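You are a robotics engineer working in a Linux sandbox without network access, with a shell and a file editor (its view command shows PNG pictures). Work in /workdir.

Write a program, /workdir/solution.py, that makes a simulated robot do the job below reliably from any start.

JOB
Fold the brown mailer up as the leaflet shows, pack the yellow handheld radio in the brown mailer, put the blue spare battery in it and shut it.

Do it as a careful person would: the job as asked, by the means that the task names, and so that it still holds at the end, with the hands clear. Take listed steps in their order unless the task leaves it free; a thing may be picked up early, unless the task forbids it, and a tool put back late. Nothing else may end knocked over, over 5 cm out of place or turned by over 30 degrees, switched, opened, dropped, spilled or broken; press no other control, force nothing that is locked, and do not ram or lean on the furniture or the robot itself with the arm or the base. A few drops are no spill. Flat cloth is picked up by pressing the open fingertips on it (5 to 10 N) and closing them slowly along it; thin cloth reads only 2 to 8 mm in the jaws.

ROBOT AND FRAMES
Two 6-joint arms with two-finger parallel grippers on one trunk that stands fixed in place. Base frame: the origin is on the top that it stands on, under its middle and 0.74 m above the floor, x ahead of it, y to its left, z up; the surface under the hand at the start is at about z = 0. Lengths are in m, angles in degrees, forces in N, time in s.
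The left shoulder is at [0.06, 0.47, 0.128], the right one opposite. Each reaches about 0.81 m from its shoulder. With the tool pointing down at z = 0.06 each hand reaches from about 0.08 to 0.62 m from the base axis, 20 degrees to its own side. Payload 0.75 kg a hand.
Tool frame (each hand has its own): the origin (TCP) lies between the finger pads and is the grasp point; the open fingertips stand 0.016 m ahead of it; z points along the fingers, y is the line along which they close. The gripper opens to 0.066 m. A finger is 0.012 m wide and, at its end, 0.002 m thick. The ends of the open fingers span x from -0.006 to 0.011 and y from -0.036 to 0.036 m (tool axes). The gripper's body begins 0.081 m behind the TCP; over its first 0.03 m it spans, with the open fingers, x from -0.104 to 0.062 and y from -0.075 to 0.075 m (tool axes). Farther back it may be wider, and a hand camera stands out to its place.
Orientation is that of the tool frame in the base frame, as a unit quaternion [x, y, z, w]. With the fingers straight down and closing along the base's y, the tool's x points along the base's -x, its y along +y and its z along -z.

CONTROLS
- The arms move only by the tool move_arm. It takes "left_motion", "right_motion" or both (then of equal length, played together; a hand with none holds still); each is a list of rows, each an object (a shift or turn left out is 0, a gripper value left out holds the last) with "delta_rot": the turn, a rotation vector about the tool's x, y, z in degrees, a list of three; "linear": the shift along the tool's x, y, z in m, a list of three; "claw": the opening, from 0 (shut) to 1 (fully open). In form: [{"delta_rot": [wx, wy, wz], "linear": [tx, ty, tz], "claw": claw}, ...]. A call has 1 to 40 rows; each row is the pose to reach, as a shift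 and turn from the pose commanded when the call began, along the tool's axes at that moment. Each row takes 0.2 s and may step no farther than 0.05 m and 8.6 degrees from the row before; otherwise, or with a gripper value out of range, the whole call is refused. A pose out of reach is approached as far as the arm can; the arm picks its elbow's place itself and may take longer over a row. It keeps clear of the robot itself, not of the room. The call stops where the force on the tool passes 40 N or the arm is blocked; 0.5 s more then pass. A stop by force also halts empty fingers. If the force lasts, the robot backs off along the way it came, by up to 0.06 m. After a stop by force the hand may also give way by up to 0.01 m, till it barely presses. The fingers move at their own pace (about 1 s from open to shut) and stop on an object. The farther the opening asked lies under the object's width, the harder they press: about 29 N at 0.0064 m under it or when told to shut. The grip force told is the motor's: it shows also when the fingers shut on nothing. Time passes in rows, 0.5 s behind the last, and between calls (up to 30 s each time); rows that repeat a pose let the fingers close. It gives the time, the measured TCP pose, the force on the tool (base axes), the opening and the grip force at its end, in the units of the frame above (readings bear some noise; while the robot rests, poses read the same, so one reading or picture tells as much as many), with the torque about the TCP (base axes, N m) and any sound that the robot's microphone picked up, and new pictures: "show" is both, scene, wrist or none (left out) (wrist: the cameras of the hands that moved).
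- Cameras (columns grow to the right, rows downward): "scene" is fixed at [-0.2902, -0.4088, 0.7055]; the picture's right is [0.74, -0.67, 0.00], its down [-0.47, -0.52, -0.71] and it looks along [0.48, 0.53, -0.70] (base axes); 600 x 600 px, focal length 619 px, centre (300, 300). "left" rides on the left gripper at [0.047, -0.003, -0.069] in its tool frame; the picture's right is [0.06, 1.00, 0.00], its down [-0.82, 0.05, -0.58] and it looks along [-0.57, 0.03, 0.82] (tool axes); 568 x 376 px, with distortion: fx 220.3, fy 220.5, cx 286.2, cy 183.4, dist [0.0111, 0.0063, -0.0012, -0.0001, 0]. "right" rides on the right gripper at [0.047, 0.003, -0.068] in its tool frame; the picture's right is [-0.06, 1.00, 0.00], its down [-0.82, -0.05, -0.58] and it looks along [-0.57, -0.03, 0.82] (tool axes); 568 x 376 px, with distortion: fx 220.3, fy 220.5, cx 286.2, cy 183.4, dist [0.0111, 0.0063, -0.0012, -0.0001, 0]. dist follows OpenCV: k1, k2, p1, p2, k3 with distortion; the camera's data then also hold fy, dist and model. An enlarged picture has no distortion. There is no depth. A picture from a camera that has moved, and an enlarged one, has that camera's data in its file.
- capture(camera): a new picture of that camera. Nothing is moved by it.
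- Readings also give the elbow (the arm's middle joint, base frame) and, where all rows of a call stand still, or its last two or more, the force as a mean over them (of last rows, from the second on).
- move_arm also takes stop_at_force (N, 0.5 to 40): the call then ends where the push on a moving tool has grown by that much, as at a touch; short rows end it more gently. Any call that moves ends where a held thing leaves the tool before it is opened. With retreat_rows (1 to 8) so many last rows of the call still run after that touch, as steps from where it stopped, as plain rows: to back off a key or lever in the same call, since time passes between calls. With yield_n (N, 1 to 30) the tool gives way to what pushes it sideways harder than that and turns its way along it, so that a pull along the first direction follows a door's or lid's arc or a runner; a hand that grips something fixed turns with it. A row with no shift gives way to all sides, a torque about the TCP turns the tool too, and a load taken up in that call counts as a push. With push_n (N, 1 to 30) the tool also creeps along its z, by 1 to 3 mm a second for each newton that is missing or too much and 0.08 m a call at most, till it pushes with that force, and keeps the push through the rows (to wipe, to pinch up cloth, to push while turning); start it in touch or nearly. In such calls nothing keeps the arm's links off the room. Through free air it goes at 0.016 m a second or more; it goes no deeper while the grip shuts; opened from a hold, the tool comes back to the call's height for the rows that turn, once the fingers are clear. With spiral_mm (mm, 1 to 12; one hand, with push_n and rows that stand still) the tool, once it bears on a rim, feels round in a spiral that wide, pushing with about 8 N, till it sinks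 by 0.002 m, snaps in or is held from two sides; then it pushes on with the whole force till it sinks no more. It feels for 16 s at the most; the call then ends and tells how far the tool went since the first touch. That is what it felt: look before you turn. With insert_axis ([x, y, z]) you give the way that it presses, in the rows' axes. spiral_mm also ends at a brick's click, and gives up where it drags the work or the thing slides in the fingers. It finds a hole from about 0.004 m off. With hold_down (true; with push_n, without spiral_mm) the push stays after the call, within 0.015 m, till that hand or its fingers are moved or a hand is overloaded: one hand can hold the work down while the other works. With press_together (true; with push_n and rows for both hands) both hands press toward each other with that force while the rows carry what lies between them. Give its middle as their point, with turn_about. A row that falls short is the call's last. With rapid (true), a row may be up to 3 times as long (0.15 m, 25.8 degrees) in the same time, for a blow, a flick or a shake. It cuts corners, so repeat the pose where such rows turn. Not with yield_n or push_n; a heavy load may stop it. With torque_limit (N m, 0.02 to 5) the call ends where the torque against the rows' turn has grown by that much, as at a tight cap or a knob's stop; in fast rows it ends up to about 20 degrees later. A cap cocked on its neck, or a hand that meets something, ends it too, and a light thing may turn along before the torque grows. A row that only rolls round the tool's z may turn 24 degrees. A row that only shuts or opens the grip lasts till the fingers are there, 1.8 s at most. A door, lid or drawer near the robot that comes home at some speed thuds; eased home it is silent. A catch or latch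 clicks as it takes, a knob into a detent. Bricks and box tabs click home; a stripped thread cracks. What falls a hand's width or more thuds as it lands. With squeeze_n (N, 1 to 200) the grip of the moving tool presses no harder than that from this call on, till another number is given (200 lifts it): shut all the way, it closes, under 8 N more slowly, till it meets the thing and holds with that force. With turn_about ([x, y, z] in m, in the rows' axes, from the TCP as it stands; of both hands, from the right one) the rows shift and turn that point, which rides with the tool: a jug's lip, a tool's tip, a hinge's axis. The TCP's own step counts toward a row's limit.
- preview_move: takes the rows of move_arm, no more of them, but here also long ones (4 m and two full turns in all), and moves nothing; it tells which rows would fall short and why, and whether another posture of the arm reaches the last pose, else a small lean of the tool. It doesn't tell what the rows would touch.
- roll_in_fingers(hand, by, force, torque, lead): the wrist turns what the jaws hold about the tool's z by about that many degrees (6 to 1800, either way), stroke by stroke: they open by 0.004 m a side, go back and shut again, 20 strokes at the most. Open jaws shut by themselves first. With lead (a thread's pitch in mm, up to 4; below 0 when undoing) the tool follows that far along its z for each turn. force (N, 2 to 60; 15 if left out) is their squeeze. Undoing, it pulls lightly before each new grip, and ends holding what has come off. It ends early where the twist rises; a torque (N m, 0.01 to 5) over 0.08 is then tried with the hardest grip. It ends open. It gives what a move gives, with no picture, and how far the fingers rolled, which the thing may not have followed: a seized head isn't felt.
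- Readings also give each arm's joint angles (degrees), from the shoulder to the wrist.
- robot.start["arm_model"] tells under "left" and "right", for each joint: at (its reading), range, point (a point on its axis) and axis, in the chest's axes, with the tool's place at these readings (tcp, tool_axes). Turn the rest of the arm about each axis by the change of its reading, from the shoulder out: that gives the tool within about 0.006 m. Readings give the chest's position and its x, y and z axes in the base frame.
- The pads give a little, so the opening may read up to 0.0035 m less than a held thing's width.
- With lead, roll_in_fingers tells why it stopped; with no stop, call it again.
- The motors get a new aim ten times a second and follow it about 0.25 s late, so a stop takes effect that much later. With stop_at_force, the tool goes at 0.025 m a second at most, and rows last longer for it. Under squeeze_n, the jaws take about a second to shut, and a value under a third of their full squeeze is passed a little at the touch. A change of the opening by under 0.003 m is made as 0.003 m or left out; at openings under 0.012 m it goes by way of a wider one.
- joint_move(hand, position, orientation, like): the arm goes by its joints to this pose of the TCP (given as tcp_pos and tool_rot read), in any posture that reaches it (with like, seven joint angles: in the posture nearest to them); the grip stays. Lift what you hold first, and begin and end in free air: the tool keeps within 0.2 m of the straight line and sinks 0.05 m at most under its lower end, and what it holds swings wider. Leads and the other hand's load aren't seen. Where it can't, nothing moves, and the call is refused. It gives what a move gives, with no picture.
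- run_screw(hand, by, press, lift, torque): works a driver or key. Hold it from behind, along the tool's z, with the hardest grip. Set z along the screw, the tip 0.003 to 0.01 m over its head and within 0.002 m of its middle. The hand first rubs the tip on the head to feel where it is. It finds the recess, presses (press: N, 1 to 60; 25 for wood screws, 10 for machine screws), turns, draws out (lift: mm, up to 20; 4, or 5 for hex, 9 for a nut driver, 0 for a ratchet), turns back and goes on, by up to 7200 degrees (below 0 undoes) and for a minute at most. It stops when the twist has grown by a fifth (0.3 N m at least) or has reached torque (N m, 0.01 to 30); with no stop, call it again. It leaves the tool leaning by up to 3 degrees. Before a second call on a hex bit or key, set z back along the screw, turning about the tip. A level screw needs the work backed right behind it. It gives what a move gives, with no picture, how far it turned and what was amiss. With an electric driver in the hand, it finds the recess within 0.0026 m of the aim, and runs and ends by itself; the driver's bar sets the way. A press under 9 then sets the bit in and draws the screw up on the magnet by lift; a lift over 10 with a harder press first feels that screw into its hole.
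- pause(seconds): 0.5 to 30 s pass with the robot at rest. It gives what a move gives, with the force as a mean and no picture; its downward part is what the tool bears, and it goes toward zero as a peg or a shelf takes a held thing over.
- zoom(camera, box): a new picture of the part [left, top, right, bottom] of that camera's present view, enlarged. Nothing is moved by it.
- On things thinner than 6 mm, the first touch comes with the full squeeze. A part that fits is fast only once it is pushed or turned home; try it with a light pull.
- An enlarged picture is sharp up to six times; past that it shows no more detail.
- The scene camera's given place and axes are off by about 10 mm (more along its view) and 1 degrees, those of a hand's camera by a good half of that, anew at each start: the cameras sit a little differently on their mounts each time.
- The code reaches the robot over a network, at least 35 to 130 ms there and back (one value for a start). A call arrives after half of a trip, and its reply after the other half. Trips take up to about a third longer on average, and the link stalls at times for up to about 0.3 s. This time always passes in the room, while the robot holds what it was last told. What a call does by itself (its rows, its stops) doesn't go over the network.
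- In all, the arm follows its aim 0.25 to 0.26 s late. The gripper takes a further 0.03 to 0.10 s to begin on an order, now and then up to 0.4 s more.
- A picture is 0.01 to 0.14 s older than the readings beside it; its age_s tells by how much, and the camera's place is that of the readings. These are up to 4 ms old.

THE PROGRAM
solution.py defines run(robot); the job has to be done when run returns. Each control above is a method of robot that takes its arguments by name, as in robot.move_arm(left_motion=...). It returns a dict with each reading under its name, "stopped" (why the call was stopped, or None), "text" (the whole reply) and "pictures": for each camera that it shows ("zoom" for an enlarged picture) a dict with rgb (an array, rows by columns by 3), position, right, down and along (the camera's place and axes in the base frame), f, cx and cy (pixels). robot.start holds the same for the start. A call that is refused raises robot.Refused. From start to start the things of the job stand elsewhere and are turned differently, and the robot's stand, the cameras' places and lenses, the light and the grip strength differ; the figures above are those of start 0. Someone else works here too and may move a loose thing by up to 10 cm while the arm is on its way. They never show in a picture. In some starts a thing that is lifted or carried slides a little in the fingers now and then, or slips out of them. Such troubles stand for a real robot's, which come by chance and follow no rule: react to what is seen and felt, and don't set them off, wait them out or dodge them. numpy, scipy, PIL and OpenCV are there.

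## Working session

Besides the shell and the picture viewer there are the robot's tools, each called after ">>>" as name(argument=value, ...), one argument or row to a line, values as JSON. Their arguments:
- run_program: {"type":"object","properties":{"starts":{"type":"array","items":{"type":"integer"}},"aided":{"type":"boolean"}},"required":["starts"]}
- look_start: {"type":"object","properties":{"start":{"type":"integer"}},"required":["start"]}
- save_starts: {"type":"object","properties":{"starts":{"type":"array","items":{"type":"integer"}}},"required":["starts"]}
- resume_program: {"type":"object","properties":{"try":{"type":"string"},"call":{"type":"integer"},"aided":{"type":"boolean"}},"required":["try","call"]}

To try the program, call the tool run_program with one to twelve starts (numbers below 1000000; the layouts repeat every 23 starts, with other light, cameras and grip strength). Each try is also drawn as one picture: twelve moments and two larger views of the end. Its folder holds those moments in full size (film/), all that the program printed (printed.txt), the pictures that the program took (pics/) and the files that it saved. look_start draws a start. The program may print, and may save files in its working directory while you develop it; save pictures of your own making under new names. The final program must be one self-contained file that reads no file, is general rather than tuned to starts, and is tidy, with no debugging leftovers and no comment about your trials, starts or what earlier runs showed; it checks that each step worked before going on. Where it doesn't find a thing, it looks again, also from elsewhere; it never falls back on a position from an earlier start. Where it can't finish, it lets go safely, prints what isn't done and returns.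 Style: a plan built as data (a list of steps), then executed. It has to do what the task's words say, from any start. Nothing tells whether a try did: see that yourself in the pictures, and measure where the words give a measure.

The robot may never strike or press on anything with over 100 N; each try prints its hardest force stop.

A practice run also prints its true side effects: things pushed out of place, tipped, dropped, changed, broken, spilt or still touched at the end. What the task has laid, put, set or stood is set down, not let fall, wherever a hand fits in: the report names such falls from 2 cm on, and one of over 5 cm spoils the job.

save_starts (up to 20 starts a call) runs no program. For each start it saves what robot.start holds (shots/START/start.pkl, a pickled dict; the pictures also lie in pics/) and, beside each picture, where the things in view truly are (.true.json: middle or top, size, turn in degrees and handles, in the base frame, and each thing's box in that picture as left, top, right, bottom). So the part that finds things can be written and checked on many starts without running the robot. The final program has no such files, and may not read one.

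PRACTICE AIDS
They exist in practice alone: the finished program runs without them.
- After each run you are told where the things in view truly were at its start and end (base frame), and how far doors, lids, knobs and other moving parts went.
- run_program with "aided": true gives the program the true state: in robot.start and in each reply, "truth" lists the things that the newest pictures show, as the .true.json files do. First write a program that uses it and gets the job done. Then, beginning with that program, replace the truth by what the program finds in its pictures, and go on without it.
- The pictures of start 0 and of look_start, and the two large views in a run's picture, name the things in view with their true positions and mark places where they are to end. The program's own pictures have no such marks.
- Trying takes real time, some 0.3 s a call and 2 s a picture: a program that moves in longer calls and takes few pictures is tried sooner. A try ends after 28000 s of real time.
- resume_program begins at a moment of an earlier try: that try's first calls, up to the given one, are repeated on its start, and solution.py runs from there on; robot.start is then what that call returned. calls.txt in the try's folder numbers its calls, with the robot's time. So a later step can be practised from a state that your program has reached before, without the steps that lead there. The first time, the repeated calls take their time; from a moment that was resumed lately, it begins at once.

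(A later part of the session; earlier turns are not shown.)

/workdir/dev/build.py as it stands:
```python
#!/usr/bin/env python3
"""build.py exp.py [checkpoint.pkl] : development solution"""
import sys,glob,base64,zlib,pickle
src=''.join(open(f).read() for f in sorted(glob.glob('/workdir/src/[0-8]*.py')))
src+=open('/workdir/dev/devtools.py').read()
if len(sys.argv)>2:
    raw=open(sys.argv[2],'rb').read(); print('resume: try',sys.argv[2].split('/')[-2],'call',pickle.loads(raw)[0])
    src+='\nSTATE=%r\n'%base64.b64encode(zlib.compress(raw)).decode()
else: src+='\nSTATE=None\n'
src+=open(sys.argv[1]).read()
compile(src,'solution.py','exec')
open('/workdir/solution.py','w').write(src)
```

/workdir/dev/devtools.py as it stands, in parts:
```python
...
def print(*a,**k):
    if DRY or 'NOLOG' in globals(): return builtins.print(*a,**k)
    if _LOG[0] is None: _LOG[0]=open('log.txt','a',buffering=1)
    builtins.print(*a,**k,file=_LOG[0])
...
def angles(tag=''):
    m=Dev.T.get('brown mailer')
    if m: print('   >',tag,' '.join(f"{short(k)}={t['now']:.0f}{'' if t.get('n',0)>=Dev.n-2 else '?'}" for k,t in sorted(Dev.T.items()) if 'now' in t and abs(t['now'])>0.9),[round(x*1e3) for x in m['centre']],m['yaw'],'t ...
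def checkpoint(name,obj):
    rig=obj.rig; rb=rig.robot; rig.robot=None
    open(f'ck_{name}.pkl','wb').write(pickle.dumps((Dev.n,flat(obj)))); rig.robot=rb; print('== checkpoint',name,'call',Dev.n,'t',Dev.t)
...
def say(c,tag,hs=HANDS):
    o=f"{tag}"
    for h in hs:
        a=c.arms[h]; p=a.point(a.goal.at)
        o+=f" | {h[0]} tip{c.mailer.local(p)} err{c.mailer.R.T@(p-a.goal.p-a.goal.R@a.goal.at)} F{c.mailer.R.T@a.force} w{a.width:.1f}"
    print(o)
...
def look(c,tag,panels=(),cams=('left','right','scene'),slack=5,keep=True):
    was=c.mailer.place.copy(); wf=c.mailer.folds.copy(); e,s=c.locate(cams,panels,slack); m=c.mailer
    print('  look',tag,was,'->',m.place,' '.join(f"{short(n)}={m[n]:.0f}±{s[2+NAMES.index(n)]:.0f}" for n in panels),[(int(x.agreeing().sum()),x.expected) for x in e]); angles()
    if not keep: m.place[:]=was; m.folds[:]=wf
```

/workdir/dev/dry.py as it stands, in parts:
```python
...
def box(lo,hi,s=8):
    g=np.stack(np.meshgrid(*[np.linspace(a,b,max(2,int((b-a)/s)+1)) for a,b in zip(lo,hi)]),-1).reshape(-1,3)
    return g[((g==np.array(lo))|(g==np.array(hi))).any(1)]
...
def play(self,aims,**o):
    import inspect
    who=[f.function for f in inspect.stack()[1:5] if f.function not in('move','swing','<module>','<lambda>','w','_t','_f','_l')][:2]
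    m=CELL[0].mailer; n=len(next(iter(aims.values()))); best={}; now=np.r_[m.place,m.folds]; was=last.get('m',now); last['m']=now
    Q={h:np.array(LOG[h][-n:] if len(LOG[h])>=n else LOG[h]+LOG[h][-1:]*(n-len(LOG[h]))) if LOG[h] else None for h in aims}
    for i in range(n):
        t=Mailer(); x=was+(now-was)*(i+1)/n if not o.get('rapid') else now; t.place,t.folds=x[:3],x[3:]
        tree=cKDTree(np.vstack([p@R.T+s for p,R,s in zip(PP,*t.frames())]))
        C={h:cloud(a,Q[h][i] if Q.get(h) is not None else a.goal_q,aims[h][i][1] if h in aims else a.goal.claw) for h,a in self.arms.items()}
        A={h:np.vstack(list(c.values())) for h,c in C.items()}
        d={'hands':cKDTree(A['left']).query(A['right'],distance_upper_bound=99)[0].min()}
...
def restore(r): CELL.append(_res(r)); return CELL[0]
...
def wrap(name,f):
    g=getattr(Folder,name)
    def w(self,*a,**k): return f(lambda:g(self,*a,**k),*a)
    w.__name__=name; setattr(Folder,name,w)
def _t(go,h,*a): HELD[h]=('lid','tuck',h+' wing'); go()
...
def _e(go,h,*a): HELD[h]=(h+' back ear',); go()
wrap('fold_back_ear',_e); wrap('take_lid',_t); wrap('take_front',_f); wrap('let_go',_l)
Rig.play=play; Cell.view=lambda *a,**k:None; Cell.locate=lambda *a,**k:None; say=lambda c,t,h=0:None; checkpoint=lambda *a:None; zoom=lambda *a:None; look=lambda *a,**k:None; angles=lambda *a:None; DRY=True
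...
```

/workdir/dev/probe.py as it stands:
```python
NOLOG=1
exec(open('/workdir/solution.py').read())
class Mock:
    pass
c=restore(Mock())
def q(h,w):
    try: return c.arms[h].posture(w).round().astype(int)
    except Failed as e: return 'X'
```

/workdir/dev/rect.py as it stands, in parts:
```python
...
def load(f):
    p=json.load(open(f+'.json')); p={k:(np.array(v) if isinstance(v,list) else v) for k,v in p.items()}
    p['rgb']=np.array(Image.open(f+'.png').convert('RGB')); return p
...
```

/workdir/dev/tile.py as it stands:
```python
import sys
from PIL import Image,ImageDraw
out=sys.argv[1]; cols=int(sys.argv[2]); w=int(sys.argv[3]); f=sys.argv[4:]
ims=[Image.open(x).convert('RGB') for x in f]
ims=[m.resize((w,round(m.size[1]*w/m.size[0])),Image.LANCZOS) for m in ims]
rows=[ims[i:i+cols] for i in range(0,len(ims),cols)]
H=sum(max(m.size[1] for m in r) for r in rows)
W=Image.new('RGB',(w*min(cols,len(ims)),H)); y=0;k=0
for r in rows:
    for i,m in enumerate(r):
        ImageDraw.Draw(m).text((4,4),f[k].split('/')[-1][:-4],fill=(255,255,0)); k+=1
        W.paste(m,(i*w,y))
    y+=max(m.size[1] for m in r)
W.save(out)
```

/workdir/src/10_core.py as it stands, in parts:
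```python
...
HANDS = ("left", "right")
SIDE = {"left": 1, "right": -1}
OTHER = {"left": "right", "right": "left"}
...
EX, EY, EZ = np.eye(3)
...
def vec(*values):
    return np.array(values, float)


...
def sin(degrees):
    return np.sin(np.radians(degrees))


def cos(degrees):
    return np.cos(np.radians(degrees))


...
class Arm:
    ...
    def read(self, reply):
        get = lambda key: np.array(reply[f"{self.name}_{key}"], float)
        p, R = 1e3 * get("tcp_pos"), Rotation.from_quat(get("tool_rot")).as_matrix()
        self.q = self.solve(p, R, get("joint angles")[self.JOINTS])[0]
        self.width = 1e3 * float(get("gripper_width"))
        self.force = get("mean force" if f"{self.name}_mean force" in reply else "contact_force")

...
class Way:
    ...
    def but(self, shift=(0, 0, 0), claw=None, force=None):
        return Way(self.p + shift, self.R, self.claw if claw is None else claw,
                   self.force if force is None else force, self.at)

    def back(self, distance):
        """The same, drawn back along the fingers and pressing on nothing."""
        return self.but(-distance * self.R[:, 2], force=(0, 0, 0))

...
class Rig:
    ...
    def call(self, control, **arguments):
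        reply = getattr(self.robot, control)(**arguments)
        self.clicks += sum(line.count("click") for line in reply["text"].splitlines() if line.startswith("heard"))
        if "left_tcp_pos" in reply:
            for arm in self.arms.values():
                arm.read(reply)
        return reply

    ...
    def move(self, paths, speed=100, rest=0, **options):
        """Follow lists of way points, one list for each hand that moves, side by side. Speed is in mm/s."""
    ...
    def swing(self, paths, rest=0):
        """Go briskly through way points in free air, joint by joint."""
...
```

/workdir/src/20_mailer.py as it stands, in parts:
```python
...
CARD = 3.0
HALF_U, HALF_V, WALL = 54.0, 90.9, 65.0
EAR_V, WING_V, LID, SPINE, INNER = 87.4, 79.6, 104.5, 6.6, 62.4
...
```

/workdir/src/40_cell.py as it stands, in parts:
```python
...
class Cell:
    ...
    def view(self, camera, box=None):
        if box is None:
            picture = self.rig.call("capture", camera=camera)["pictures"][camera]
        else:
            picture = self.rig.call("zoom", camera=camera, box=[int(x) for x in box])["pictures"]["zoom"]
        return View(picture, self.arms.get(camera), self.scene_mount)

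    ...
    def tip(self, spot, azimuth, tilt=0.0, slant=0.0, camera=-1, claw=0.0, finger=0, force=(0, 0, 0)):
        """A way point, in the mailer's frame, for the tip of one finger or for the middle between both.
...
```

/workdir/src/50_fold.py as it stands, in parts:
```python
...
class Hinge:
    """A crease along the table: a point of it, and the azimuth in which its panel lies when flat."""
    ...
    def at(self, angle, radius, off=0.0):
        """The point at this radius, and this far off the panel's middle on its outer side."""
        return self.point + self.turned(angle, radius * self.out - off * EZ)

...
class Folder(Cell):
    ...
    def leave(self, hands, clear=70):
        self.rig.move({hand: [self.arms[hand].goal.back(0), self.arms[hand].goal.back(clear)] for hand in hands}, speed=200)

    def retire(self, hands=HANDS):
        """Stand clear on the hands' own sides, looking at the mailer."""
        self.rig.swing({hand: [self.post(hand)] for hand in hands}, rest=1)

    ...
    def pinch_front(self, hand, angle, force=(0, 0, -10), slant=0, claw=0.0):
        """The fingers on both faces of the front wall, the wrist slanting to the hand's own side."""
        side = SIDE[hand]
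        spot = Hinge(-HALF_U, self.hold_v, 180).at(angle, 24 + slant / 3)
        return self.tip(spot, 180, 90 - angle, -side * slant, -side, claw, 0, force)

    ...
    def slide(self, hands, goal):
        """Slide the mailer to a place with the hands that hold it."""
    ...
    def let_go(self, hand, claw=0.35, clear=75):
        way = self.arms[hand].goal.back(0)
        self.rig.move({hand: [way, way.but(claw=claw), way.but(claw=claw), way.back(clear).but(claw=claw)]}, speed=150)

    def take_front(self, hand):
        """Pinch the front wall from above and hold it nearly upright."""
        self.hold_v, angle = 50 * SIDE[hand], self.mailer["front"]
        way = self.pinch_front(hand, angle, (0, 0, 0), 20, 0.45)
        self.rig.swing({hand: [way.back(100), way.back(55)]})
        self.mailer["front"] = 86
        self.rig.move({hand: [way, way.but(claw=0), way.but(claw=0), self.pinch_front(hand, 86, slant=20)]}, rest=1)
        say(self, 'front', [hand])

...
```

```bash
cd /workdir && cut -c1-200 runs/047_start14/log.txt
```

```text
roll (91, 12, 28) | l tip[ 1.5 82.  83.7] err[ 1.5  0.3 -0.7] F[-0.7  8.7  1.9] w0.0
   >  back=91 front=88 Lbe=90 Lfe=90 Linner=13 Louter=90 Ltop=20 lid=-50 Rbe=90 Rfe=90 Rinner=100 Router=90 Rtop=80 [229, 15, 2] -78.0 tilt 0
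roll (91, 25, 34) | l tip[ 1.5 73.5 81.9] err[ 1.5 -3.4  0.8] F[ 1.6 -1.2  6.4] w27.7
   >  back=91 front=88? Lbe=89 Lfe=89 Linner=18 Louter=88 Ltop=46 lid=-50? Rbe=90 Rfe=90 Rinner=100 Router=90 Rtop=80 [229, 15, 2] -78.0 tilt 0
roll (91, 45, 36) | l tip[ 1.6 71.2 69.4] err[ 1.6  0.7 -6.3] F[0.1 3.2 3.8] w32.0
   >  back=91 front=88? Lbe=89 Lfe=89 Linner=16 Louter=86 Ltop=83 lid=-50? Rbe=90 Rfe=90 Rinner=100 Router=90 Rtop=80 [229, 15, 2] -78.0 tilt 0
roll (91, 62, 37) | l tip[ 1.5 67.4 63.3] err[ 1.5  2.7 -5.3] F[0.2 4.3 5.1] w35.5
   >  back=91 front=88? Lbe=89 Lfe=89 Linner=19 Louter=87 Ltop=94 lid=-50? Rbe=90 Rfe=90 Rinner=100 Router=90 Rtop=80 [229, 15, 2] -78.0 tilt 0
roll (90, 88, 48) | l tip[ 1.9 53.4 34.6] err[ 1.9  1.5 -2.2] F[1.  3.5 1.7] w42.5
   >  back=91 front=88 Lbe=89 Lfe=89 Linner=44 Louter=89 Ltop=98 lid=-50? Rbe=90 Rfe=90 Rinner=100 Router=90 Rtop=80 [228, 15, 2] -78.0 tilt 0
roll (90, 90, 70) | l tip[ 2.  60.3 13.1] err[ 2.  -1.5  1.2] F[-0.7  3.8  1.3] w32.4
   >  back=91 front=88 Lbe=89 Lfe=89 Linner=62 Louter=89 Ltop=98 lid=-50? Rbe=90 Rfe=90 Rinner=100 Router=90 Rtop=80 [228, 15, 2] -78.0 tilt 0
== checkpoint roll2 call 233 t 356.4
shut | l tip[ 2.  85.6 12.7] err[ 2.  -2.   2.7] F[ 0.2 -2.6  3.1] w8.2 | r tip[  0.8 -87.1  35.9] err[ 1.1 -1.9  0.9] F[ 0.2 -2.6  7.5] w8.6
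   >  back=91 front=88 Lbe=90 Lfe=90 Linner=109 Louter=90 Ltop=71 lid=-50? Rbe=90? Rfe=90 Rinner=100 Router=90 Rtop=80 [229, 15, 2] -78.0 tilt 0
   !! 236 ['heard: click, click']
stroked | l tip[ 1.4 86.1  4.2] err[ 1.4 -1.5 -0.8] F[-0.7 -1.3 21.1] w9.0 | r tip[  0.8 -86.8  35.8] err[ 1.  -1.5  0.8] F[-0.2 -2.2  7.4] w8.6
   >  back=91 front=89 Lbe=90 Lfe=90 Linner=99 Louter=90 Ltop=82 lid=-50? Rbe=90? Rfe=90 Rinner=100 Router=90 Rtop=80 [228, 15, 2] -78.0 tilt 0
pressed | l tip[-0.7 84.6 69.5] err[-0.7 -1.3  0.5] F[ 1.4  0.4 22.4] w52.3 | r tip[ -31.8 -144.6  168.8] err[ 0.7  1.8 -1.2] F[2.5 3.  0.8] w65.9
   >  back=91 front=89 Lbe=90 Lfe=90 Linner=90 Louter=90 Ltop=90 lid=-50 Rbe=90? Rfe=90 Rinner=100? Router=90? Rtop=79 [228, 15, 2] -78.0 tilt 0
== checkpoint lock2 call 246 t 376.6
  look box [225.   12.6  12.5] -> [224.5  13.8  12.5] front=86±0 back=91±0 lid=-51±0 [(233, 345), (166, 310), (292, 445)]
   >  back=91? front=89? Lbe=90 Lfe=90 Linner=90 Louter=90 Ltop=89 lid=-51? Rbe=90 Rfe=90 Rinner=100 Router=90 Rtop=79 [228, 16, 2] -78.0 tilt 0
== checkpoint box call 250 t 378.1
```

```bash
cd /workdir && cat > src/60_shut.py <<'EOF'


# ---------------------------------------------------------------- the lid

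class Closer(Folder):
    """The moves that ready the lid and shut it. The lid's rise is its angle to the table behind the box."""

    def lid_spot(self, rise, along, v, tuck=0.0, radius=0.0, off=0.0):
        """A point along the lid and, at this fold of the tuck flap, along the flap and off its outer face."""
        way = lambda angle: vec(cos(angle), 0, sin(angle))
        hinge = Hinge(HALF_U, v, 0).at(self.mailer["back"], WALL)
        return hinge + along * way(rise) + radius * way(rise + tuck) + off * way(rise + tuck - 90)

    def pinch_tuck(self, hand, rise, tuck=0.0, claw=0.0, weight=0.0, slant=15, radius=20):
        side = SIDE[hand]
        force = -weight * vec(cos(rise), 0, sin(rise))
        return self.tip(self.lid_spot(rise, LID, side * 28, tuck, radius), 180, rise + tuck - 90, -side * slant, -side, claw, 0, force)

    def hold_floor(self, hand):
        side = SIDE[hand]
        way = self.tip((-10, side * 42, CARD + 0.5), 180, 8, -side * 10, -side, force=(0, 0, -13))
        return way

    def take_tuck(self, hand):
        """Pinch the tuck flap and stand the lid upright by it while the other hand holds the box."""
        mailer, rig, other = self.mailer, self.rig, OTHER[hand]
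        rise = mailer["back"] + mailer["lid"]
        way, floor = self.pinch_tuck(hand, rise, 0, 0.7), self.hold_floor(other)
        rig.swing({hand: [way.back(75)], other: [floor.back(110)]})
        rig.move({hand: [way.back(40), way.back(10), way, way.but(claw=0), way.but(claw=0)],
                  other: [floor.back(50), floor.back(8), floor.back(0), floor]}, speed=80, rest=1)
        say(self, 'tuck'); self.view(hand); angles()
        mailer["lid"] = 88 - mailer["back"]
        rig.move({hand: [self.pinch_tuck(hand, angle) for angle in np.linspace(rise, 88, 4)] + [self.pinch_tuck(hand, 88, weight=8)]}, rest=1)
        say(self, 'raised'); self.view(other); angles()
        self.leave([other], 110)

    def fold_wing(self, hand, most=158):
        """Sweep the wing on this hand's side in, well past square."""
        side, name, rise = SIDE[hand], f"{hand} wing", self.mailer["back"] + self.mailer["lid"]
        inward = vec(-sin(rise), 0, cos(rise))
        def finger(angle, force=0.0, spare=0):
            way, normal = side * cos(angle) * EY + sin(angle) * inward, side * sin(angle) * EY - cos(angle) * inward
            off, tilt = np.interp(angle, (0, 45, 90, 160), (12, 12, 7, 6)), np.interp(angle, (0, 90, 150), (-8, 0, 16))
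            spot = self.lid_spot(rise, 58, side * WING_V) + 41 * way + (off + spare) * normal
            return self.tip(spot, 180, tilt, -side * 30, -side, force=-force * normal)
        first = finger(0, spare=12)
        self.rig.swing({hand: [finger(60, spare=40).back(50), first.back(60)]})
        self.mailer[name] = most
        self.rig.move({hand: [first] + [finger(angle, 2) for angle in np.linspace(8, most, 8)]}, speed=80, rest=1)
        say(self, name); self.view(hand); angles()
        self.rig.call("pause", seconds=3)
        self.mailer[name] = 92
        self.rig.move({hand: [finger(angle) for angle in (135, 110, 75)] + [finger(75).back(60)]}, speed=120)
        self.view(hand); angles()

    def drop_tuck(self, hand, rise, tuck):
        """Lean the lid back and let go of it."""
        now = self.mailer["back"] + self.mailer["lid"]
        self.mailer["lid"] = rise - self.mailer["back"]
        self.rig.move({hand: [self.pinch_tuck(hand, angle, tuck) for angle in np.linspace(now, rise, 3)]})
        self.let_go(hand, 0.5, 70)
EOF
cat > dev/e27.py <<'EOF'
def run(robot):
    c=restore(robot)
    c.take_tuck('right'); checkpoint('up',c); c.fold_wing('left'); checkpoint('wing',c); c.retire(['left']); c.drop_tuck('right',55,0); c.retire(); look(c,'wing',['back','lid','tuck','left wing']); checkpoint('wing1',c)
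    c.take_tuck('left'); c.fold_wing('right'); checkpoint('wing2',c)
EOF
python3 dev/build.py dev/e27.py runs/047_start14/ck_box.pkl; sed -i "s/^wrap('fold_back_ear',_e);/def _k(go,h,*a): HELD[h]=('tuck',); go()\ndef _s(go,h,*a): HELD[h]=tuple(h+' '+n for n in('outer','spine','inner','front ear','back ear')); go()\nwrap('take_tuck',_k); wrap('take_side',_s); wrap('close_side',_s); wrap('fold_back_ear',_e);/; s/g=getattr(Folder,name)/K=[v for v in globals().values() if isinstance(v,type) and name in v.__dict__][0]; g=getattr(K,name)/; s/setattr(Folder,name,w)/setattr(K,name,w)/; s/'_t','_f','_l')/'_t','_f','_l','_k','_s','_e')/" dev/dry.py; python3 dev/dry.py -v
```

```text
resume: try 047_start14 call 250Traceback (most recent call last):
  File "/workdir/dev/dry.py", line 77, in <module>
    run(Mock()); print('time',round(Dev.t))
    ~~~^^^^^^^^
  File "<string>", line 1154, in run
  File "/workdir/dev/dry.py", line 67, in w
    def w(self,*a,**k): return f(lambda:g(self,*a,**k),*a)
                               ~^^^^^^^^^^^^^^^^^^^^^^^^^^
  File "/workdir/dev/dry.py", line 73, in _k
    def _k(go,h,*a): HELD[h]=('tuck',); go()
                                        ~~^^
  File "/workdir/dev/dry.py", line 67, in <lambda>
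    def w(self,*a,**k): return f(lambda:g(self,*a,**k),*a)
                                        ~^^^^^^^^^^^^^
  File "<string>", line 1056, in take_tuck
  File "<string>", line 256, in swing
  File "<string>", line 164, in posture
Failed: the right hand cannot reach [446.  10. 203.]
```

```bash
cd /workdir && cat > tmp/p1.py <<'EOF'
exec(open('/workdir/dev/probe.py').read())
a=c.arms['right']
print(a.points, a.tcp, a.limits.T)
for place in ((225,15,12),(225,0,0),(190,0,0),(170,0,0),(190,-30,-10),(190,30,10)):
    c.mailer.place[:]=place; print(place)
    for h in HANDS:
        s=SIDE[h]
        for slant in (15,30,40):
            o=[]
            for rise,tuck,back in ((45,0,70),(45,0,0),(88,0,0),(20,105,0),(45,105,0)):
                w=c.tip(c.lid_spot(rise,LID,s*40,tuck,20),180,rise+tuck-90,-s*slant,-s).back(back)
                o.append(str(q(h,w)))
            print('  ',h[0],slant,*o)
EOF
python3 tmp/p1.py
```

```text
[[  60.  -470.1   80. ]
 [  60.  -470.1  128. ]
 [ 124.7 -391.7  416.5]
 [ 251.9 -237.6  426.5]
 [ 315.4 -160.6  431.5]
 [ 313.8 -162.   326.8]] [ 312.4 -163.2  231.8] [[-175. -104.    2. -175. -105. -175.]
 [ 175.   70.  178.  175.  126.  175.]]
(225, 15, 12)
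   l 15 [ 31  43  40  42 114 -29] [ 36  36  61  40 100 -36] [ 60   9  84   3  72 -22] [ 66  12 103 -44  47   3] [ 80  13 108 -75  61  28]
   l 30 [ 27  27  72  47  94 -42] [ 33  27  80  48  84 -45] [ 57   0 100  11  53 -29] [ 62   5 115 -51  26   9] [ 76   6 121 -91  46  41]
   l 40 [ 24  19  87  53  84 -50] [ 32  22  91  56  75 -52] [ 56  -4 109  21  40 -38] [ 59   3 122 -69  11  24] [  73    3  128 -109   36   55]
   r 15 X X [ 57  24  62  16  84 -38] [ 61  20  88 -21  38 -24] [ 71  14 105 -76  38  26]
   r 30 X X [ 52  16  78  29  68 -48] [ 55  16  98   5  20 -51] [  65   10  114 -106   19   52]
   r 40 X [ 37  57  27  61 104 -30] [ 49  12  88  41  59 -59] [ 51  16 103  52  16 -99] [  59    9  118 -159   15  101]
(225, 0, 0)
   l 15 X X [ 59  16  75   6  77 -34] [ 65  16  96 -38  41 -12] [ 77  13 107 -80  49  24]
   l 30 [ 32  49  33  49 110 -33] [ 37  42  53  47  97 -41] [ 56   8  91  17  59 -44] [ 59  11 108 -32  19 -20] [  72    7  119 -101   32   41]
   l 40 [ 29  36  60  52  96 -45] [ 36  35  68  53  86 -48] [ 53   4 100  29  48 -55] [ 55   9 114   6   5 -60] [  67    5  124 -129   23   65]
   r 15 X X [ 57  16  74  13  78 -27] [ 62  16  96 -31  42  -6] [ 74  13 107 -72  50  31]
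   r 30 [ 29  48  32  57 111 -27] [ 35  42  53  55  98 -34] [ 53   7  90  25  60 -37] [ 57  10 107 -24  20 -14] [ 69   7 118 -93  33  47]
   r 40 [ 27  36  59  60  97 -39] [ 33  35  68  61  87 -42] [ 50   3  99  37  49 -48] [ 53   9 113  13   6 -53] [  64    5  124 -121   24   72]
(190, 0, 0)
   l 15 X [ 43  48  40  40 111 -34] [ 64  12  80   5  75 -30] [ 69  13 100 -41  43  -7] [ 82  12 109 -78  53  26]
   l 30 [ 34  38  53  47 103 -39] [ 40  35  66  47  92 -44] [ 60   4  95  16  56 -39] [ 64   8 112 -40  20  -9] [ 77   6 121 -98  37  41]
   l 40 [ 31  29  72  52  92 -48] [ 38  29  78  54  82 -51] [ 57   0 105  28  45 -50] [ 60   6 118 -30   5 -21] [  73    3  127 -122   28   61]
   r 15 X [ 40  47  39  48 112 -27] [ 61  12  79  13  76 -23] [ 67  13 100 -33  44   0] [ 80  12 109 -71  54  33]
   r 30 [ 31  37  52  55 104 -33] [ 37  35  65  55  93 -37] [ 57   4  95  24  57 -33] [ 62   7 111 -33  21  -2] [ 75   5 120 -90  38  48]
   r 40 [ 29  29  71  60  93 -42] [ 35  29  78  61  83 -44] [ 55   0 104  35  46 -44] [ 58   6 118 -23   6 -14] [  70    3  126 -114   29   68]
(170, 0, 0)
   l 15 X [ 44  43  49  40 107 -36] [ 66  11  82   4  74 -28] [ 72  12 102 -42  44  -3] [ 85  12 110 -78  56  27]
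   l 30 [ 35  33  60  47 100 -41] [ 41  32  71  47  89 -45] [ 63   2  98  15  55 -37] [ 67   6 114 -45  21  -3] [ 81   5 122 -96  39  41]
   l 40 [ 32  25  78  52  89 -50] [ 39  26  83  54  80 -52] [ 60  -2 107  26  44 -47] [ 63   4 120 -49   6   0] [  76    2  128 -118   30   59]
   r 15 X [ 42  42  49  47 108 -29] [ 64  10  82  12  75 -21] [ 69  12 101 -34  45   3] [ 83  11 109 -70  57  34]
   r 30 [ 33  33  60  54 101 -35] [ 39  31  71  55  90 -38] [ 60   2  97  22  56 -30] [ 65   6 113 -37  22   4] [ 78   5 121 -88  40  48]
   r 40 [ 30  25  77  60  90 -43] [ 37  26  83  62  81 -45] [ 58  -2 106  34  44 -41] [ 61   4 120 -42   7   7] [  74    2  128 -110   31   66]
(190, -30, -10)
   l 15 X X [ 64  22  66   7  81 -39] [ 69  20  90 -34  40 -21] [ 80  16 104 -81  44  20]
   l 30 X [ 44  64  12  51 112 -26] [ 60  13  83  19  63 -48] [ 63  15 101 -19  19 -37] [  74   10  114 -104   26   40]
   l 40 [ 37  51  33  54 105 -36] [ 43  46  49  53  94 -43] [ 57  10  92  31  53 -59] [ 59  14 106  29   9 -86] [  69    9  119 -141   18   73]
   r 15 [ 30  34  55  48 111 -28] [ 35  30  71  47  98 -33] [ 61   4  91  11  72 -14] [ 67   7 108 -38  48  13] [ 82   9 113 -67  64  38]
   r 30 [ 25  21  80  54  94 -39] [ 32  21  88  56  84 -41] [ 58  -5 105  19  52 -21] [ 63   0 120 -46  27  19] [ 79   2 125 -83  48  49]
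   r 40 [ 22  14  94  61  85 -46] [ 30  17  98  64  75 -48] [ 56 -10 114  29  40 -31] [ 59  -2 127 -67  12  38] [  75   -2  132 -101   40   63]
(190, 30, 10)
   l 15 [ 32  34  55  40 110 -35] [ 38  30  72  39  97 -40] [ 63   4  91   3  71 -21] [ 70   7 109 -45  47   6] [ 84   9 113 -75  63  31]
   l 30 [ 28  21  80  46  93 -46] [ 35  21  88  48  83 -48] [ 60  -5 106  11  51 -28] [ 66   1 121 -54  26  13] [ 81   2 126 -91  48  43]
   l 40 [ 25  15  94  53  84 -53] [ 33  17  99  56  74 -55] [ 59  -9 115  21  39 -37] [ 62  -2 128 -75  11  31] [  77   -1  133 -108   39   56]
   r 15 X X [ 62  22  65  14  82 -32] [ 66  20  89 -26  41 -14] [ 77  15 103 -73  45  27]
   r 30 X [ 42  63  12  59 112 -20] [ 58  13  82  27  64 -42] [ 61  15 100 -11  20 -30] [ 72  10 114 -97  27  47]
   r 40 [ 34  50  32  62 106 -30] [ 40  45  49  60  94 -36] [ 55   9  91  39  54 -53] [ 57  14 106  36  10 -79] [  67    9  118 -133   19   79]
```

```bash
cd /workdir && python3 - <<'EOF'
s=open('src/60_shut.py').read()
a=s.index("    def pinch_tuck"); b=s.index("    def fold_wing")
s=s[:a]+'''    def pinch_tuck(self, hand, rise, tuck=0.0, claw=0.0, weight=0.0):
        """The fingers on both faces of the tuck flap, reaching in over its corner."""
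        side, (v, slant) = SIDE[hand], (30, 18) if hand == "left" else (40, 35)
        force = -weight * vec(cos(rise), 0, sin(rise))
        return self.tip(self.lid_spot(rise, LID, side * v, tuck, 22), 180, rise + tuck - 90, -side * slant, -side, claw, 0, force)

    def take_tuck(self, hand):
        way = self.pinch_tuck(hand, self.mailer["back"] + self.mailer["lid"], 0, 0.7)
        self.rig.swing({hand: [way.back(85), way.back(60)]})
        self.rig.move({hand: [way, way.but(claw=0), way.but(claw=0)]}, speed=80, rest=1)
        say(self, 'tuck'); self.view(hand); angles()

    def steer_lid(self, hand, steps):
        """Move the pinched tuck flap through steps of the lid's rise, the flap's fold, and the push toward the hinge."""
        self.mailer["lid"], self.mailer["tuck"] = steps[-1][0] - self.mailer["back"], steps[-1][1]
        self.rig.move({hand: [self.pinch_tuck(hand, rise, tuck, 0, weight) for rise, tuck, weight in steps]}, rest=1)
        say(self, 'steered'); self.view(hand); self.view('scene'); angles()

'''+s[b:s.index("    def drop_tuck")].rstrip()+'\n'
open('src/60_shut.py','w').write(s)
EOF
cat > dev/e27.py <<'EOF'
def run(robot):
    c=restore(robot); m=c.mailer
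    c.take_front('left'); c.slide(['left'],vec(195,0,0)); c.retire(['right']); look(c,'slid',['front','back','lid'],('right','scene'),3)
    c.take_tuck('right'); c.steer_lid('right',((55,0,0),(70,0,0),(88,0,0),(88,0,8))); c.let_go('left'); checkpoint('up',c)
    c.fold_wing('left'); checkpoint('wing',c)
    c.take_tuck('left'); c.rig.move({'left':[c.pinch_tuck('left',88,weight=8)],'right':[c.pinch_tuck('right',88)]}); c.let_go('right',.5)
    c.fold_wing('right'); checkpoint('wing2',c)
    c.retire(['right']); look(c,'wings',['back','lid','left wing','right wing'],('right','scene'),3)
    c.take_front('right'); c.steer_lid('left',((88,0,0),(62,28,0),(40,65,0),(25,95,0),(22,110,0))); checkpoint('tuck',c)
    c.steer_lid('left',((30,85,0),(42,58,0))); c.let_go('left',.5); c.let_go('right'); c.retire(); look(c,'ready',['back','lid','tuck','left wing','right wing']); checkpoint('ready',c)
EOF
python3 dev/build.py dev/e27.py runs/047_start14/ck_box.pkl; python3 dev/dry.py -v
```

```text
resume: try 047_start14 call 250
  1s take_front 4 {} l[ 80   3 116 -10  41   3]
  4s take_front 9 {l.finger/Linner: 1, l.finger/Lspine: 2} l[ 80  11 116 -11  33   4]
  6s slide run 6 {l.finger/Linner: 1, l.finger/Lspine: 2} l[ 80  10 117  -4  32 -13]
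  7s retire run 2 {l.finger/Linner: 1, l.finger/Lspine: 2} r[ 60  -8 108  10  69 -25]
  8s take_tuck 6 {l.finger/Linner: 1, l.finger/Lspine: 2, r.leaflet: -4} r[ 29  38  57  60 101 -35]
  11s take_tuck 11 {l.finger/Linner: 1, l.finger/Lspine: 2, r.leaflet: 8} r[ 35  37  66  60  92 -38]
  14s steer_lid run 11 {l.finger/Linner: 1, l.finger/Lspine: 2} r[ 56   2  99  29  52 -38]
  16s let_go 8 {l.finger/Linner: 1, l.finger/Lspine: 2} l[ 80  -1 116  -4  44 -13]
  18s fold_wing run 5 {} l[ 42  -5 109  27  63 -60]
  22s fold_wing run 18 {l.finger/Lwing: 0} l[ 71   1 113  -9  31 -23]
  27s fold_wing run 7 {} l[ 57 -13 117  18  53 -45]
  29s take_tuck 5 {} l[ 61  10  72   7  82 -31]
  31s take_tuck 11 {hands: 1} l[ 63  13  80   7  72 -31]
  32s run 1 {hands: 1} l[ 63  13  80   7  72 -31] r[ 56   2  99  29  52 -38]
  35s let_go 9 {hands: 1} r[ 51  -6  96  28  63 -37]
  36s fold_wing run 4 {} r[ 39  -5 109  34  64 -53]
  40s fold_wing run 18 {r.finger/Rwing: 0} r[ 68   1 113  -2  32 -16]
  45s fold_wing run 7 {} r[ 54 -13 116  25  53 -38]
  46s retire run 3 {} r[ 60  -8 108  10  69 -25]
  48s take_front 4 {} r[ 78   1 116   4  41  -6]
  50s take_front 9 {r.rail/Rwing: 0, r.finger/Rinner: 1, r.finger/Rspine: 2, r.finger/Rfe: 2} r[ 78  10 116   4  33  -6]
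  53s steer_lid run 13 {r.rail/Rwing: 0, r.finger/Rinner: 1, r.finger/Rspine: 2} l[ 71  13 103 -54  39   4]
  55s steer_lid run 7 {r.finger/Rinner: 1, r.finger/Rspine: 2} l[ 60  16  82  -3  61 -35]
  58s let_go 9 {r.finger/Rinner: 1, r.finger/Rspine: 2} l[ 60  10  77  -3  72 -35]
  60s let_go 8 {r.finger/Rinner: 1, r.finger/Rspine: 2} r[ 78  -1 116   4  45  -6]
  61s retire run 4 {} l[ 62  -8 108   2  68 -32] r[ 60  -8 108  10  69 -25]
time 61
```

```bash
cd /workdir && python3 - <<'EOF'
s=open('src/50_fold.py').read()
s=s.replace('''    def take_front(self, hand):''','''    def take_front(self, hand, v=50, slant=20):''').replace("self.hold_v, angle = 50 * SIDE[hand]","self.hold_v, angle = v * SIDE[hand]").replace("way = self.pinch_front(hand, angle, (0, 0, 0), 20, 0.45)","way = self.pinch_front(hand, angle, (0, 0, 0), slant, 0.45)").replace("self.pinch_front(hand, 86, slant=20)]","self.pinch_front(hand, 86, slant=slant)]")
open('src/50_fold.py','w').write(s)
s=open('src/60_shut.py').read()
s=s.replace('(30, 18) if hand == "left" else (40, 35)','(35, 20) if hand == "left" else (54, 38)').replace("[way.back(85), way.back(60)]","[way.back(70).but(35 * EZ), way.back(60)]")
open('src/60_shut.py','w').write(s)
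EOF
sed -i "s/c.take_front('left'); c.slide(\['left'\],vec(195,0,0))/c.take_front('left',30); c.slide(['left'],vec(185,0,0))/; s/c.take_front('right');/c.take_front('right',15,14);/" dev/e27.py; python3 dev/build.py dev/e27.py runs/047_start14/ck_box.pkl; python3 dev/dry.py
```

```text
resume: try 047_start14 call 250
  8s take_tuck 6 {r.leaflet: 12}
  22s fold_wing run 18 {l.finger/Lwing: 0}
  31s take_tuck 11 {hands: 7}
  32s run 1 {hands: 8}
  35s let_go 9 {hands: 8}
  40s fold_wing run 18 {r.finger/Rwing: 0}
  53s steer_lid run 13 {l.finger/Lwing: 1}
time 61
```

>>> resume_program(
  try="047_start14",
  call=250,
  aided=true,
)

```text
start 14: the program ran to its end; ended at 453 s after 47 calls; force stops 0; side effects: none; picture: runs/048_start14/film.png
truly, at the start (base frame, m): brown mailer middle [0.156, 0.147, 0.002], turned -92.0 degrees; yellow handheld radio middle [0.136, -0.223, 0.021], turned -86.0 degrees; brown mailer inside top [0.16, 0.147, 0.003], turned -92.0 degrees; blue spare battery middle [0.035, -0.221, 0.019], turned -93.0 degrees; brown mailer lid middle [0.327, 0.141, 0.002], turned to -0.0 degrees (shut 90.0, open 0.0); brown mailer back wall middle [0.242, 0.144, 0.002], turned to -0.0 degrees (shut 90.0, open 0.0); brown mailer left lid wing middle [0.331, 0.244, 0.002], turned to 0.0 degrees (shut 90.0, open 0.0); brown mailer left back ear middle [0.245, 0.255, 0.002], turned to 0.0 degrees (shut 90.0, open 0.0); brown mailer tuck flap middle [0.408, 0.138, 0.002], turned to -0.0 degrees (shut 90.0, open 0.0); brown mailer right lid wing middle [0.323, 0.037, 0.002], turned to 0.0 degrees (shut 90.0, open 0.0); brown mailer right back ear middle [0.237, 0.033, 0.002], turned to 0.0 degrees (shut 90.0, open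 0.0); brown mailer left outer wall middle [0.161, 0.271, 0.002], turned to -0.0 degrees (shut 90.0, open 0.0); brown mailer left wall top middle [0.162, 0.307, 0.002], turned to 0.0 degrees (shut 90.0, open 0.0); brown mailer right inner wall middle [0.148, -0.047, 0.002], turned to 0.0 degrees (shut 90.0, open 0.0); mailer leaflet middle [0.565, -0.026, 0.133], turned -82.0 degrees; brown mailer right outer wall middle [0.151, 0.024, 0.002], turned to -0.0 degrees (shut 90.0, open 0.0)
truly, at the end (base frame, m): brown mailer middle [0.189, 0.002, 0.002], turned -91.0 degrees; yellow handheld radio middle [0.136, -0.223, 0.021], turned -86.0 degrees; brown mailer inside top [0.193, 0.002, 0.003], turned -91.0 degrees; blue spare battery middle [0.035, -0.221, 0.019], turned -93.0 degrees; brown mailer right lid wing middle [0.251, -0.078, 0.124], turned to 92.2 degrees (shut 90.0, open 0.0); brown mailer left lid wing middle [0.252, 0.081, 0.124], turned to 89.8 degrees (shut 90.0, open 0.0); brown mailer right wall top middle [0.188, -0.086, 0.067], turned to 78.0 degrees (shut 90.0, open 0.0); brown mailer left wall top middle [0.19, 0.089, 0.067], turned to 88.6 degrees (shut 90.0, open 0.0); brown mailer left outer wall middle [0.19, 0.093, 0.034], turned to 89.6 degrees (shut 90.0, open 0.0); brown mailer right outer wall middle [0.188, -0.089, 0.034], turned to 89.7 degrees (shut 90.0, open 0.0); brown mailer right back ear middle [0.218, -0.086, 0.033], turned to 89.5 degrees (shut 90.0, open 0.0); brown mailer left back ear middle [0.22, 0.089, 0.033], turned to 89.5 degrees (shut 90.0, open 0.0); brown mailer right inner wall middle [0.188, -0.082, 0.036], turned to 101.3 degrees (shut 90.0, open 0.0); brown mailer left inner wall middle [0.19, 0.085, 0.035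], turned to 90.7 degrees (shut 90.0, open 0.0); brown mailer tuck flap middle [0.295, 0.001, 0.184], turned to 41.2 degrees (shut 90.0, open 0.0); brown mailer left front ear middle [0.16, 0.09, 0.033], turned to 89.5 degrees (shut 90.0, open 0.0)
truly, parts that move: brown mailer lid turns from 90 (shut) to 0 (open) degrees: -0 at the start, -59.2 to -0 on the way, -31.2 at the end; brown mailer back wall turns from 90 (shut) to 0 (open) degrees: -0 at the start, -0 to 91.2 on the way, 89.1 at the end; brown mailer left lid wing turns from 90 (shut) to 0 (open) degrees: 0 at the start, 0 to 158.9 on the way, 89.8 at the end; brown mailer left back ear turns from 90 (shut) to 0 (open) degrees: 0 at the start, 0 to 90.2 on the way, 89.5 at the end; brown mailer tuck flap turns from 90 (shut) to 0 (open) degrees: -0 at the start, -0 to 103.1 on the way, 41.2 at the end; brown mailer right lid wing turns from 90 (shut) to 0 (open) degrees: 0 at the start, 0 to 160.5 on the way, 92.2 at the end; brown mailer right back ear turns from 90 (shut) to 0 (open) degrees: 0 at the start, 0 to 89.9 on the way, 89.5 at the end; brown mailer left outer wall turns from 90 (shut) to 0 (open) degrees: -0 at the start, -0 to 90.4 on the way, 89.6 at the end
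```

```bash
cd /workdir && cut -c1-200 runs/048_start14/log.txt | sed -E 's/ (L|R)(be|fe|inner|outer|top)=[0-9]+\??//g'
```

```text
front | l tip[-56.2  31.5  32.7] err[-0.1  1.5  0.6] F[-1.   4.7 14.4] w2.0
  look slid [185.   0.   0.] -> [188.5   0.8   0.6] front=86±0 back=91±0 lid=-44±1 [(126, 345), (115, 324)]
   >  back=91 front=89 lid=-51? [194, 1, 5] -90.0 tilt 4
tuck | l tip[-55.5  30.1  32.7] err[3.8 0.3 0.6] F[ 2.  -2.8 10.5] w2.0 | r tip[139.4 -53.7 160.6] err[-1.5  0.3  2.8] F[0.4 0.3 1.8] w2.0
   >  back=90 front=89 lid=-50 tuck=2 [193, 2, 5] -90.0 tilt 4
steered | l tip[-55.3  30.2  32.8] err[4.  0.4 0.7] F[ 2.6 -3.9  9.6] w2.0 | r tip[ 58.6 -54.3 191.3] err[ 0.9 -0.3 -1.7] F[1.1 2.2 8.5] w2.0
   >  back=91 front=87 lid=-4 tuck=2 [192, 1, 2] -90.0 tilt 0
== checkpoint up call 263 t 398.7
left wing | l tip[ 37.2  45.9 123.7] err[ 2.8  2.1 -1.5] F[-2.4  6.2  0. ] w0.0 | r tip[ 56.1 -54.4 191.5] err[-1.6 -0.4 -1.4] F[0.7 0.4 9.8] w2.0
   >  back=91 front=89 Lwing=159 lid=-3 [190, 0, 2] -89.0 tilt 0
   >  back=91 front=89 Lwing=91 lid=-3 [191, 0, 2] -89.0 tilt 0
== checkpoint wing call 269 t 410.6
tuck | l tip[ 56.5  33.3 191.8] err[-1.2 -1.7 -1.2] F[0.1 0.1 1.6] w2.0 | r tip[ 57.2 -55.  191.3] err[-0.5 -1.  -1.6] F[1.4 1.3 7.7] w2.0
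   >  back=91 front=89 Lwing=91 lid=-4 [192, 1, 2] -90.0 tilt 0
right wing | l tip[ 56.1  33.3 191.7] err[-1.6 -1.7 -1.2] F[ 0.   1.1 11.5] w2.0 | r tip[ 36.3 -45.6 125.6] err[ 1.9 -1.7  0.4] F[-2.1 -5.7 -1. ] w0.0
   >  back=91 front=89 Lwing=91 lid=-4 Rwing=160 [190, 1, 2] -91.0 tilt 0
   >  back=91 front=90 Lwing=91 lid=-4 Rwing=92 [190, 1, 2] -91.0 tilt 0
== checkpoint wing2 call 280 t 431.4
  look wings [188.5   0.8   0.6] -> [187.7  -0.6  -0.5] back=91±0 lid=-4±1 Lwing=87±1 Rwing=87±9 [(215, 270), (201, 368)]
   >  back=91 front=90? Lwing=91 lid=-4 Rwing=92 [190, 1, 2] -91.0 tilt 0
front | r tip[-56.4 -16.   30.3] err[-0.4 -1.   0.2] F[ 0.  -1.6 16.3] w2.0
steered | l tip[137.5  34.4 131.2] err[ 2.6 -0.6  9.2] F[-1.2 -0.2 14.1] w2.0 | r tip[-56.3 -16.   30.3] err[-0.3 -1.   0.2] F[-0.5 -1.1 15.3] w2.0
   >  back=86 front=88 Lwing=90 lid=-59 Rwing=92 tuck=103 [191, 1, 2] -91.0 tilt 0
== checkpoint tuck call 288 t 441.9
steered | l tip[126.1  34.1 160. ] err[-0.6 -0.9  1.9] F[-2.8  3.8 -0.2] w2.0 | r tip[-56.5 -15.9  30.3] err[-0.5 -0.9  0.2] F[ 0.5  0.5 15. ] w2.0
   >  back=89 front=88 Lwing=90 lid=-46 Rwing=92 tuck=57 [191, 1, 2] -91.0 tilt 0
  look ready [187.7  -0.6  -0.5] -> [186.2  -0.4  -0.3] back=89±1 lid=-32±1 tuck=41±1 Lwing=86±1 Rwing=84±9 [(102, 328), (190, 326), (227, 378)]
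   >  back=89? front=90? Lwing=90 lid=-31? Rwing=92 tuck=41 [189, 2, 2] -91.0 tilt 0
== checkpoint ready call 297 t 452.1
```

```bash
cd /workdir && ls runs/048_start14/pics/*.png | xargs -n1 basename | tr '\n' ' '; python3 dev/tile.py tmp/a.png 3 560 $(ls runs/048_start14/pics/*.png | tail -7 | head -2) $(ls runs/048_start14/pics/*.png | tail -4)
```

```text
297_scene.png 302_right.png 303_scene.png 306_right.png 308_right.png 309_scene.png 313_left.png 316_left.png 319_left.png 325_right.png 328_right.png 330_right.png 331_scene.png 335_left.png 336_scene.png 338_left.png 339_scene.png 343_left.png 344_right.png 345_scene.png 
```

View /workdir/tmp/a.png

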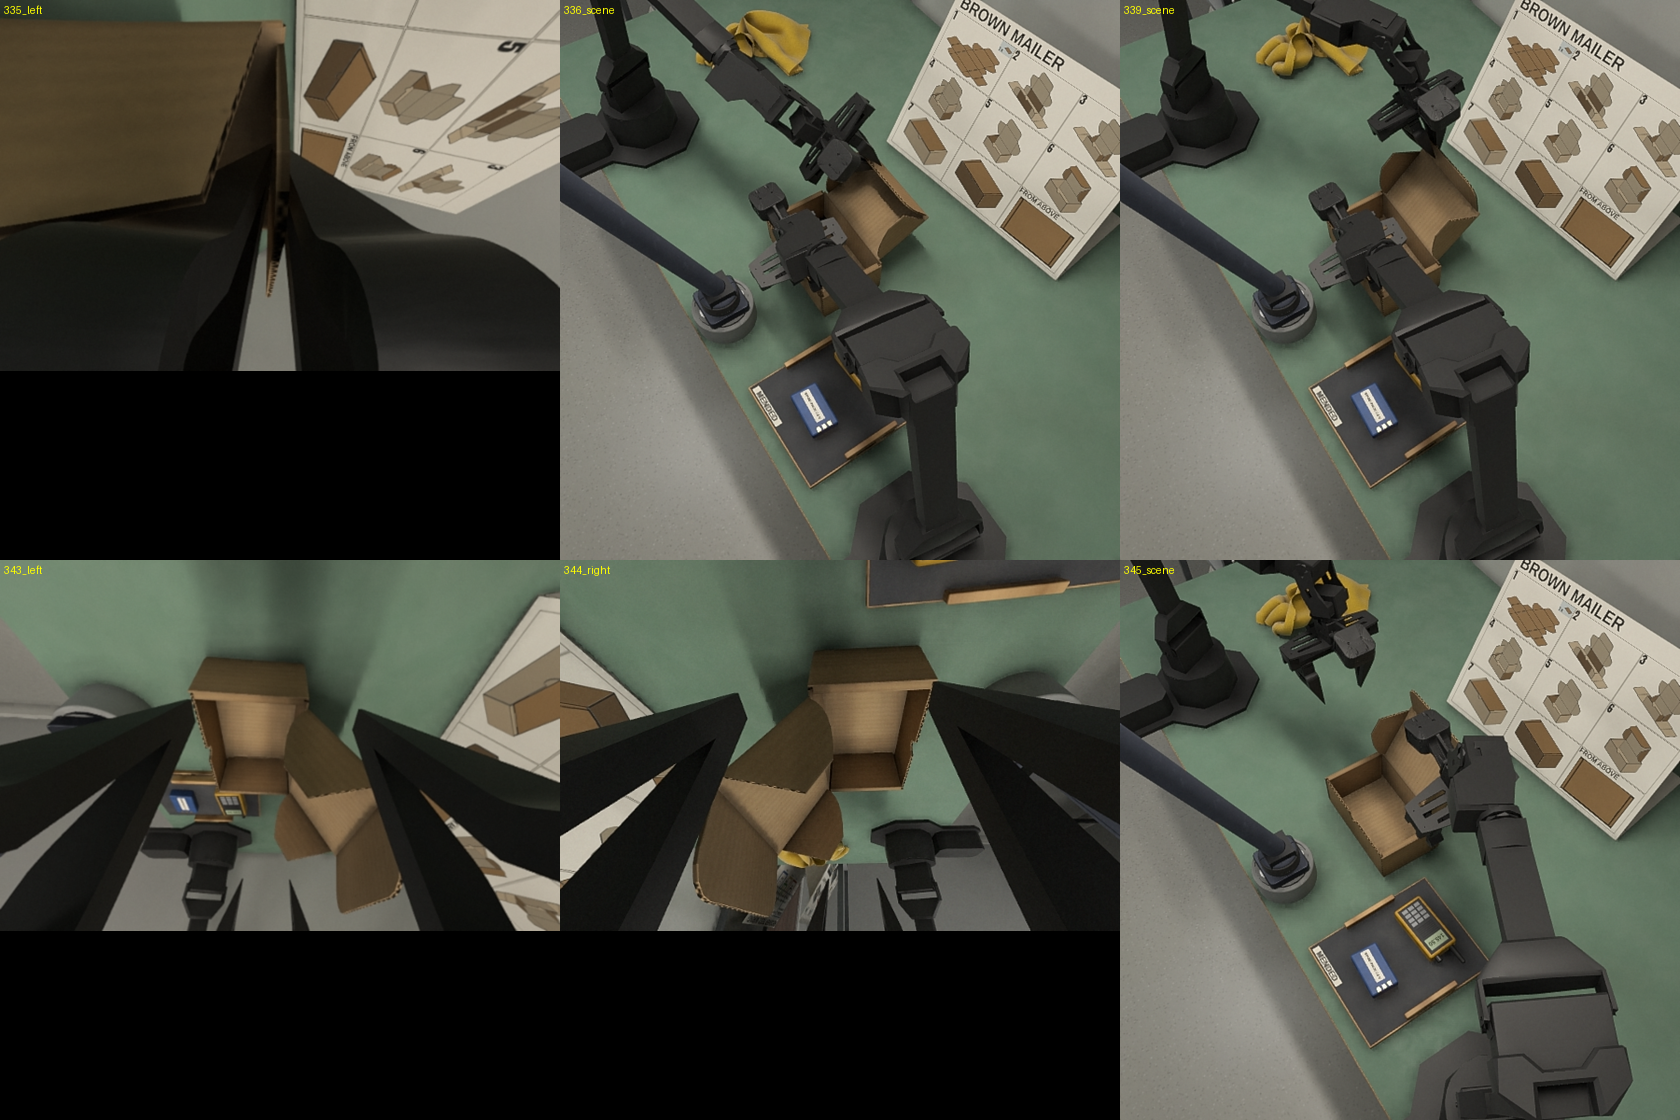

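```bash
cd /workdir && ls shots/0 shots/0/pics && python3 - <<'EOF'
import json,glob
from PIL import Image,ImageDraw
W=300; im=Image.new('RGB',(W*6,W*4))
for s in range(23):
    f=glob.glob(f'shots/{s}/pics/*scene.png')[0]; t=json.load(open(f.replace('.png','.true.json')))
    T=t if isinstance(t,list) else t['things']
    if s==0: print([x for x in T if 'mailer' not in x['name']])
    c=Image.open(f).convert('RGB').crop((120,260,460,600)).resize((W,W),Image.LANCZOS); ImageDraw.Draw(c).text((4,4),str(s),fill='yellow'); im.paste(c,(s%6*W,s//6*W))
im.save('tmp/a.png')
EOF
```

```text
shots/0:
pics
start.pkl

shots/0/pics:
000_left.json
000_left.png
000_left.true.json
000_right.json
000_right.png
000_right.true.json
000_scene.json
000_scene.png
000_scene.true.json
[{'name': 'yellow handheld radio', 'centre': [0.186, -0.242, 0.021], 'size': [0.125, 0.05, 0.022], 'yaw': -90.0, 'tilt': 0, 'foot_top_z': [0.01, 0.032], 'box': [430, 405, 532, 480]}, {'name': 'blue spare battery', 'centre': [0.086, -0.233, 0.019], 'size': [0.072, 0.044, 0.017], 'yaw': -97.0, 'tilt': 0, 'foot_top_z': [0.01, 0.027], 'box': [390, 460, 458, 529]}, {'name': 'black job board', 'centre': [0.131, -0.235, 0.012], 'size': [0.18, 0.22, 0.024], 'yaw': -93.0, 'tilt': 0, 'foot_top_z': [0.0, 0.024], 'box': [332, 387, 562, 596]}]
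```

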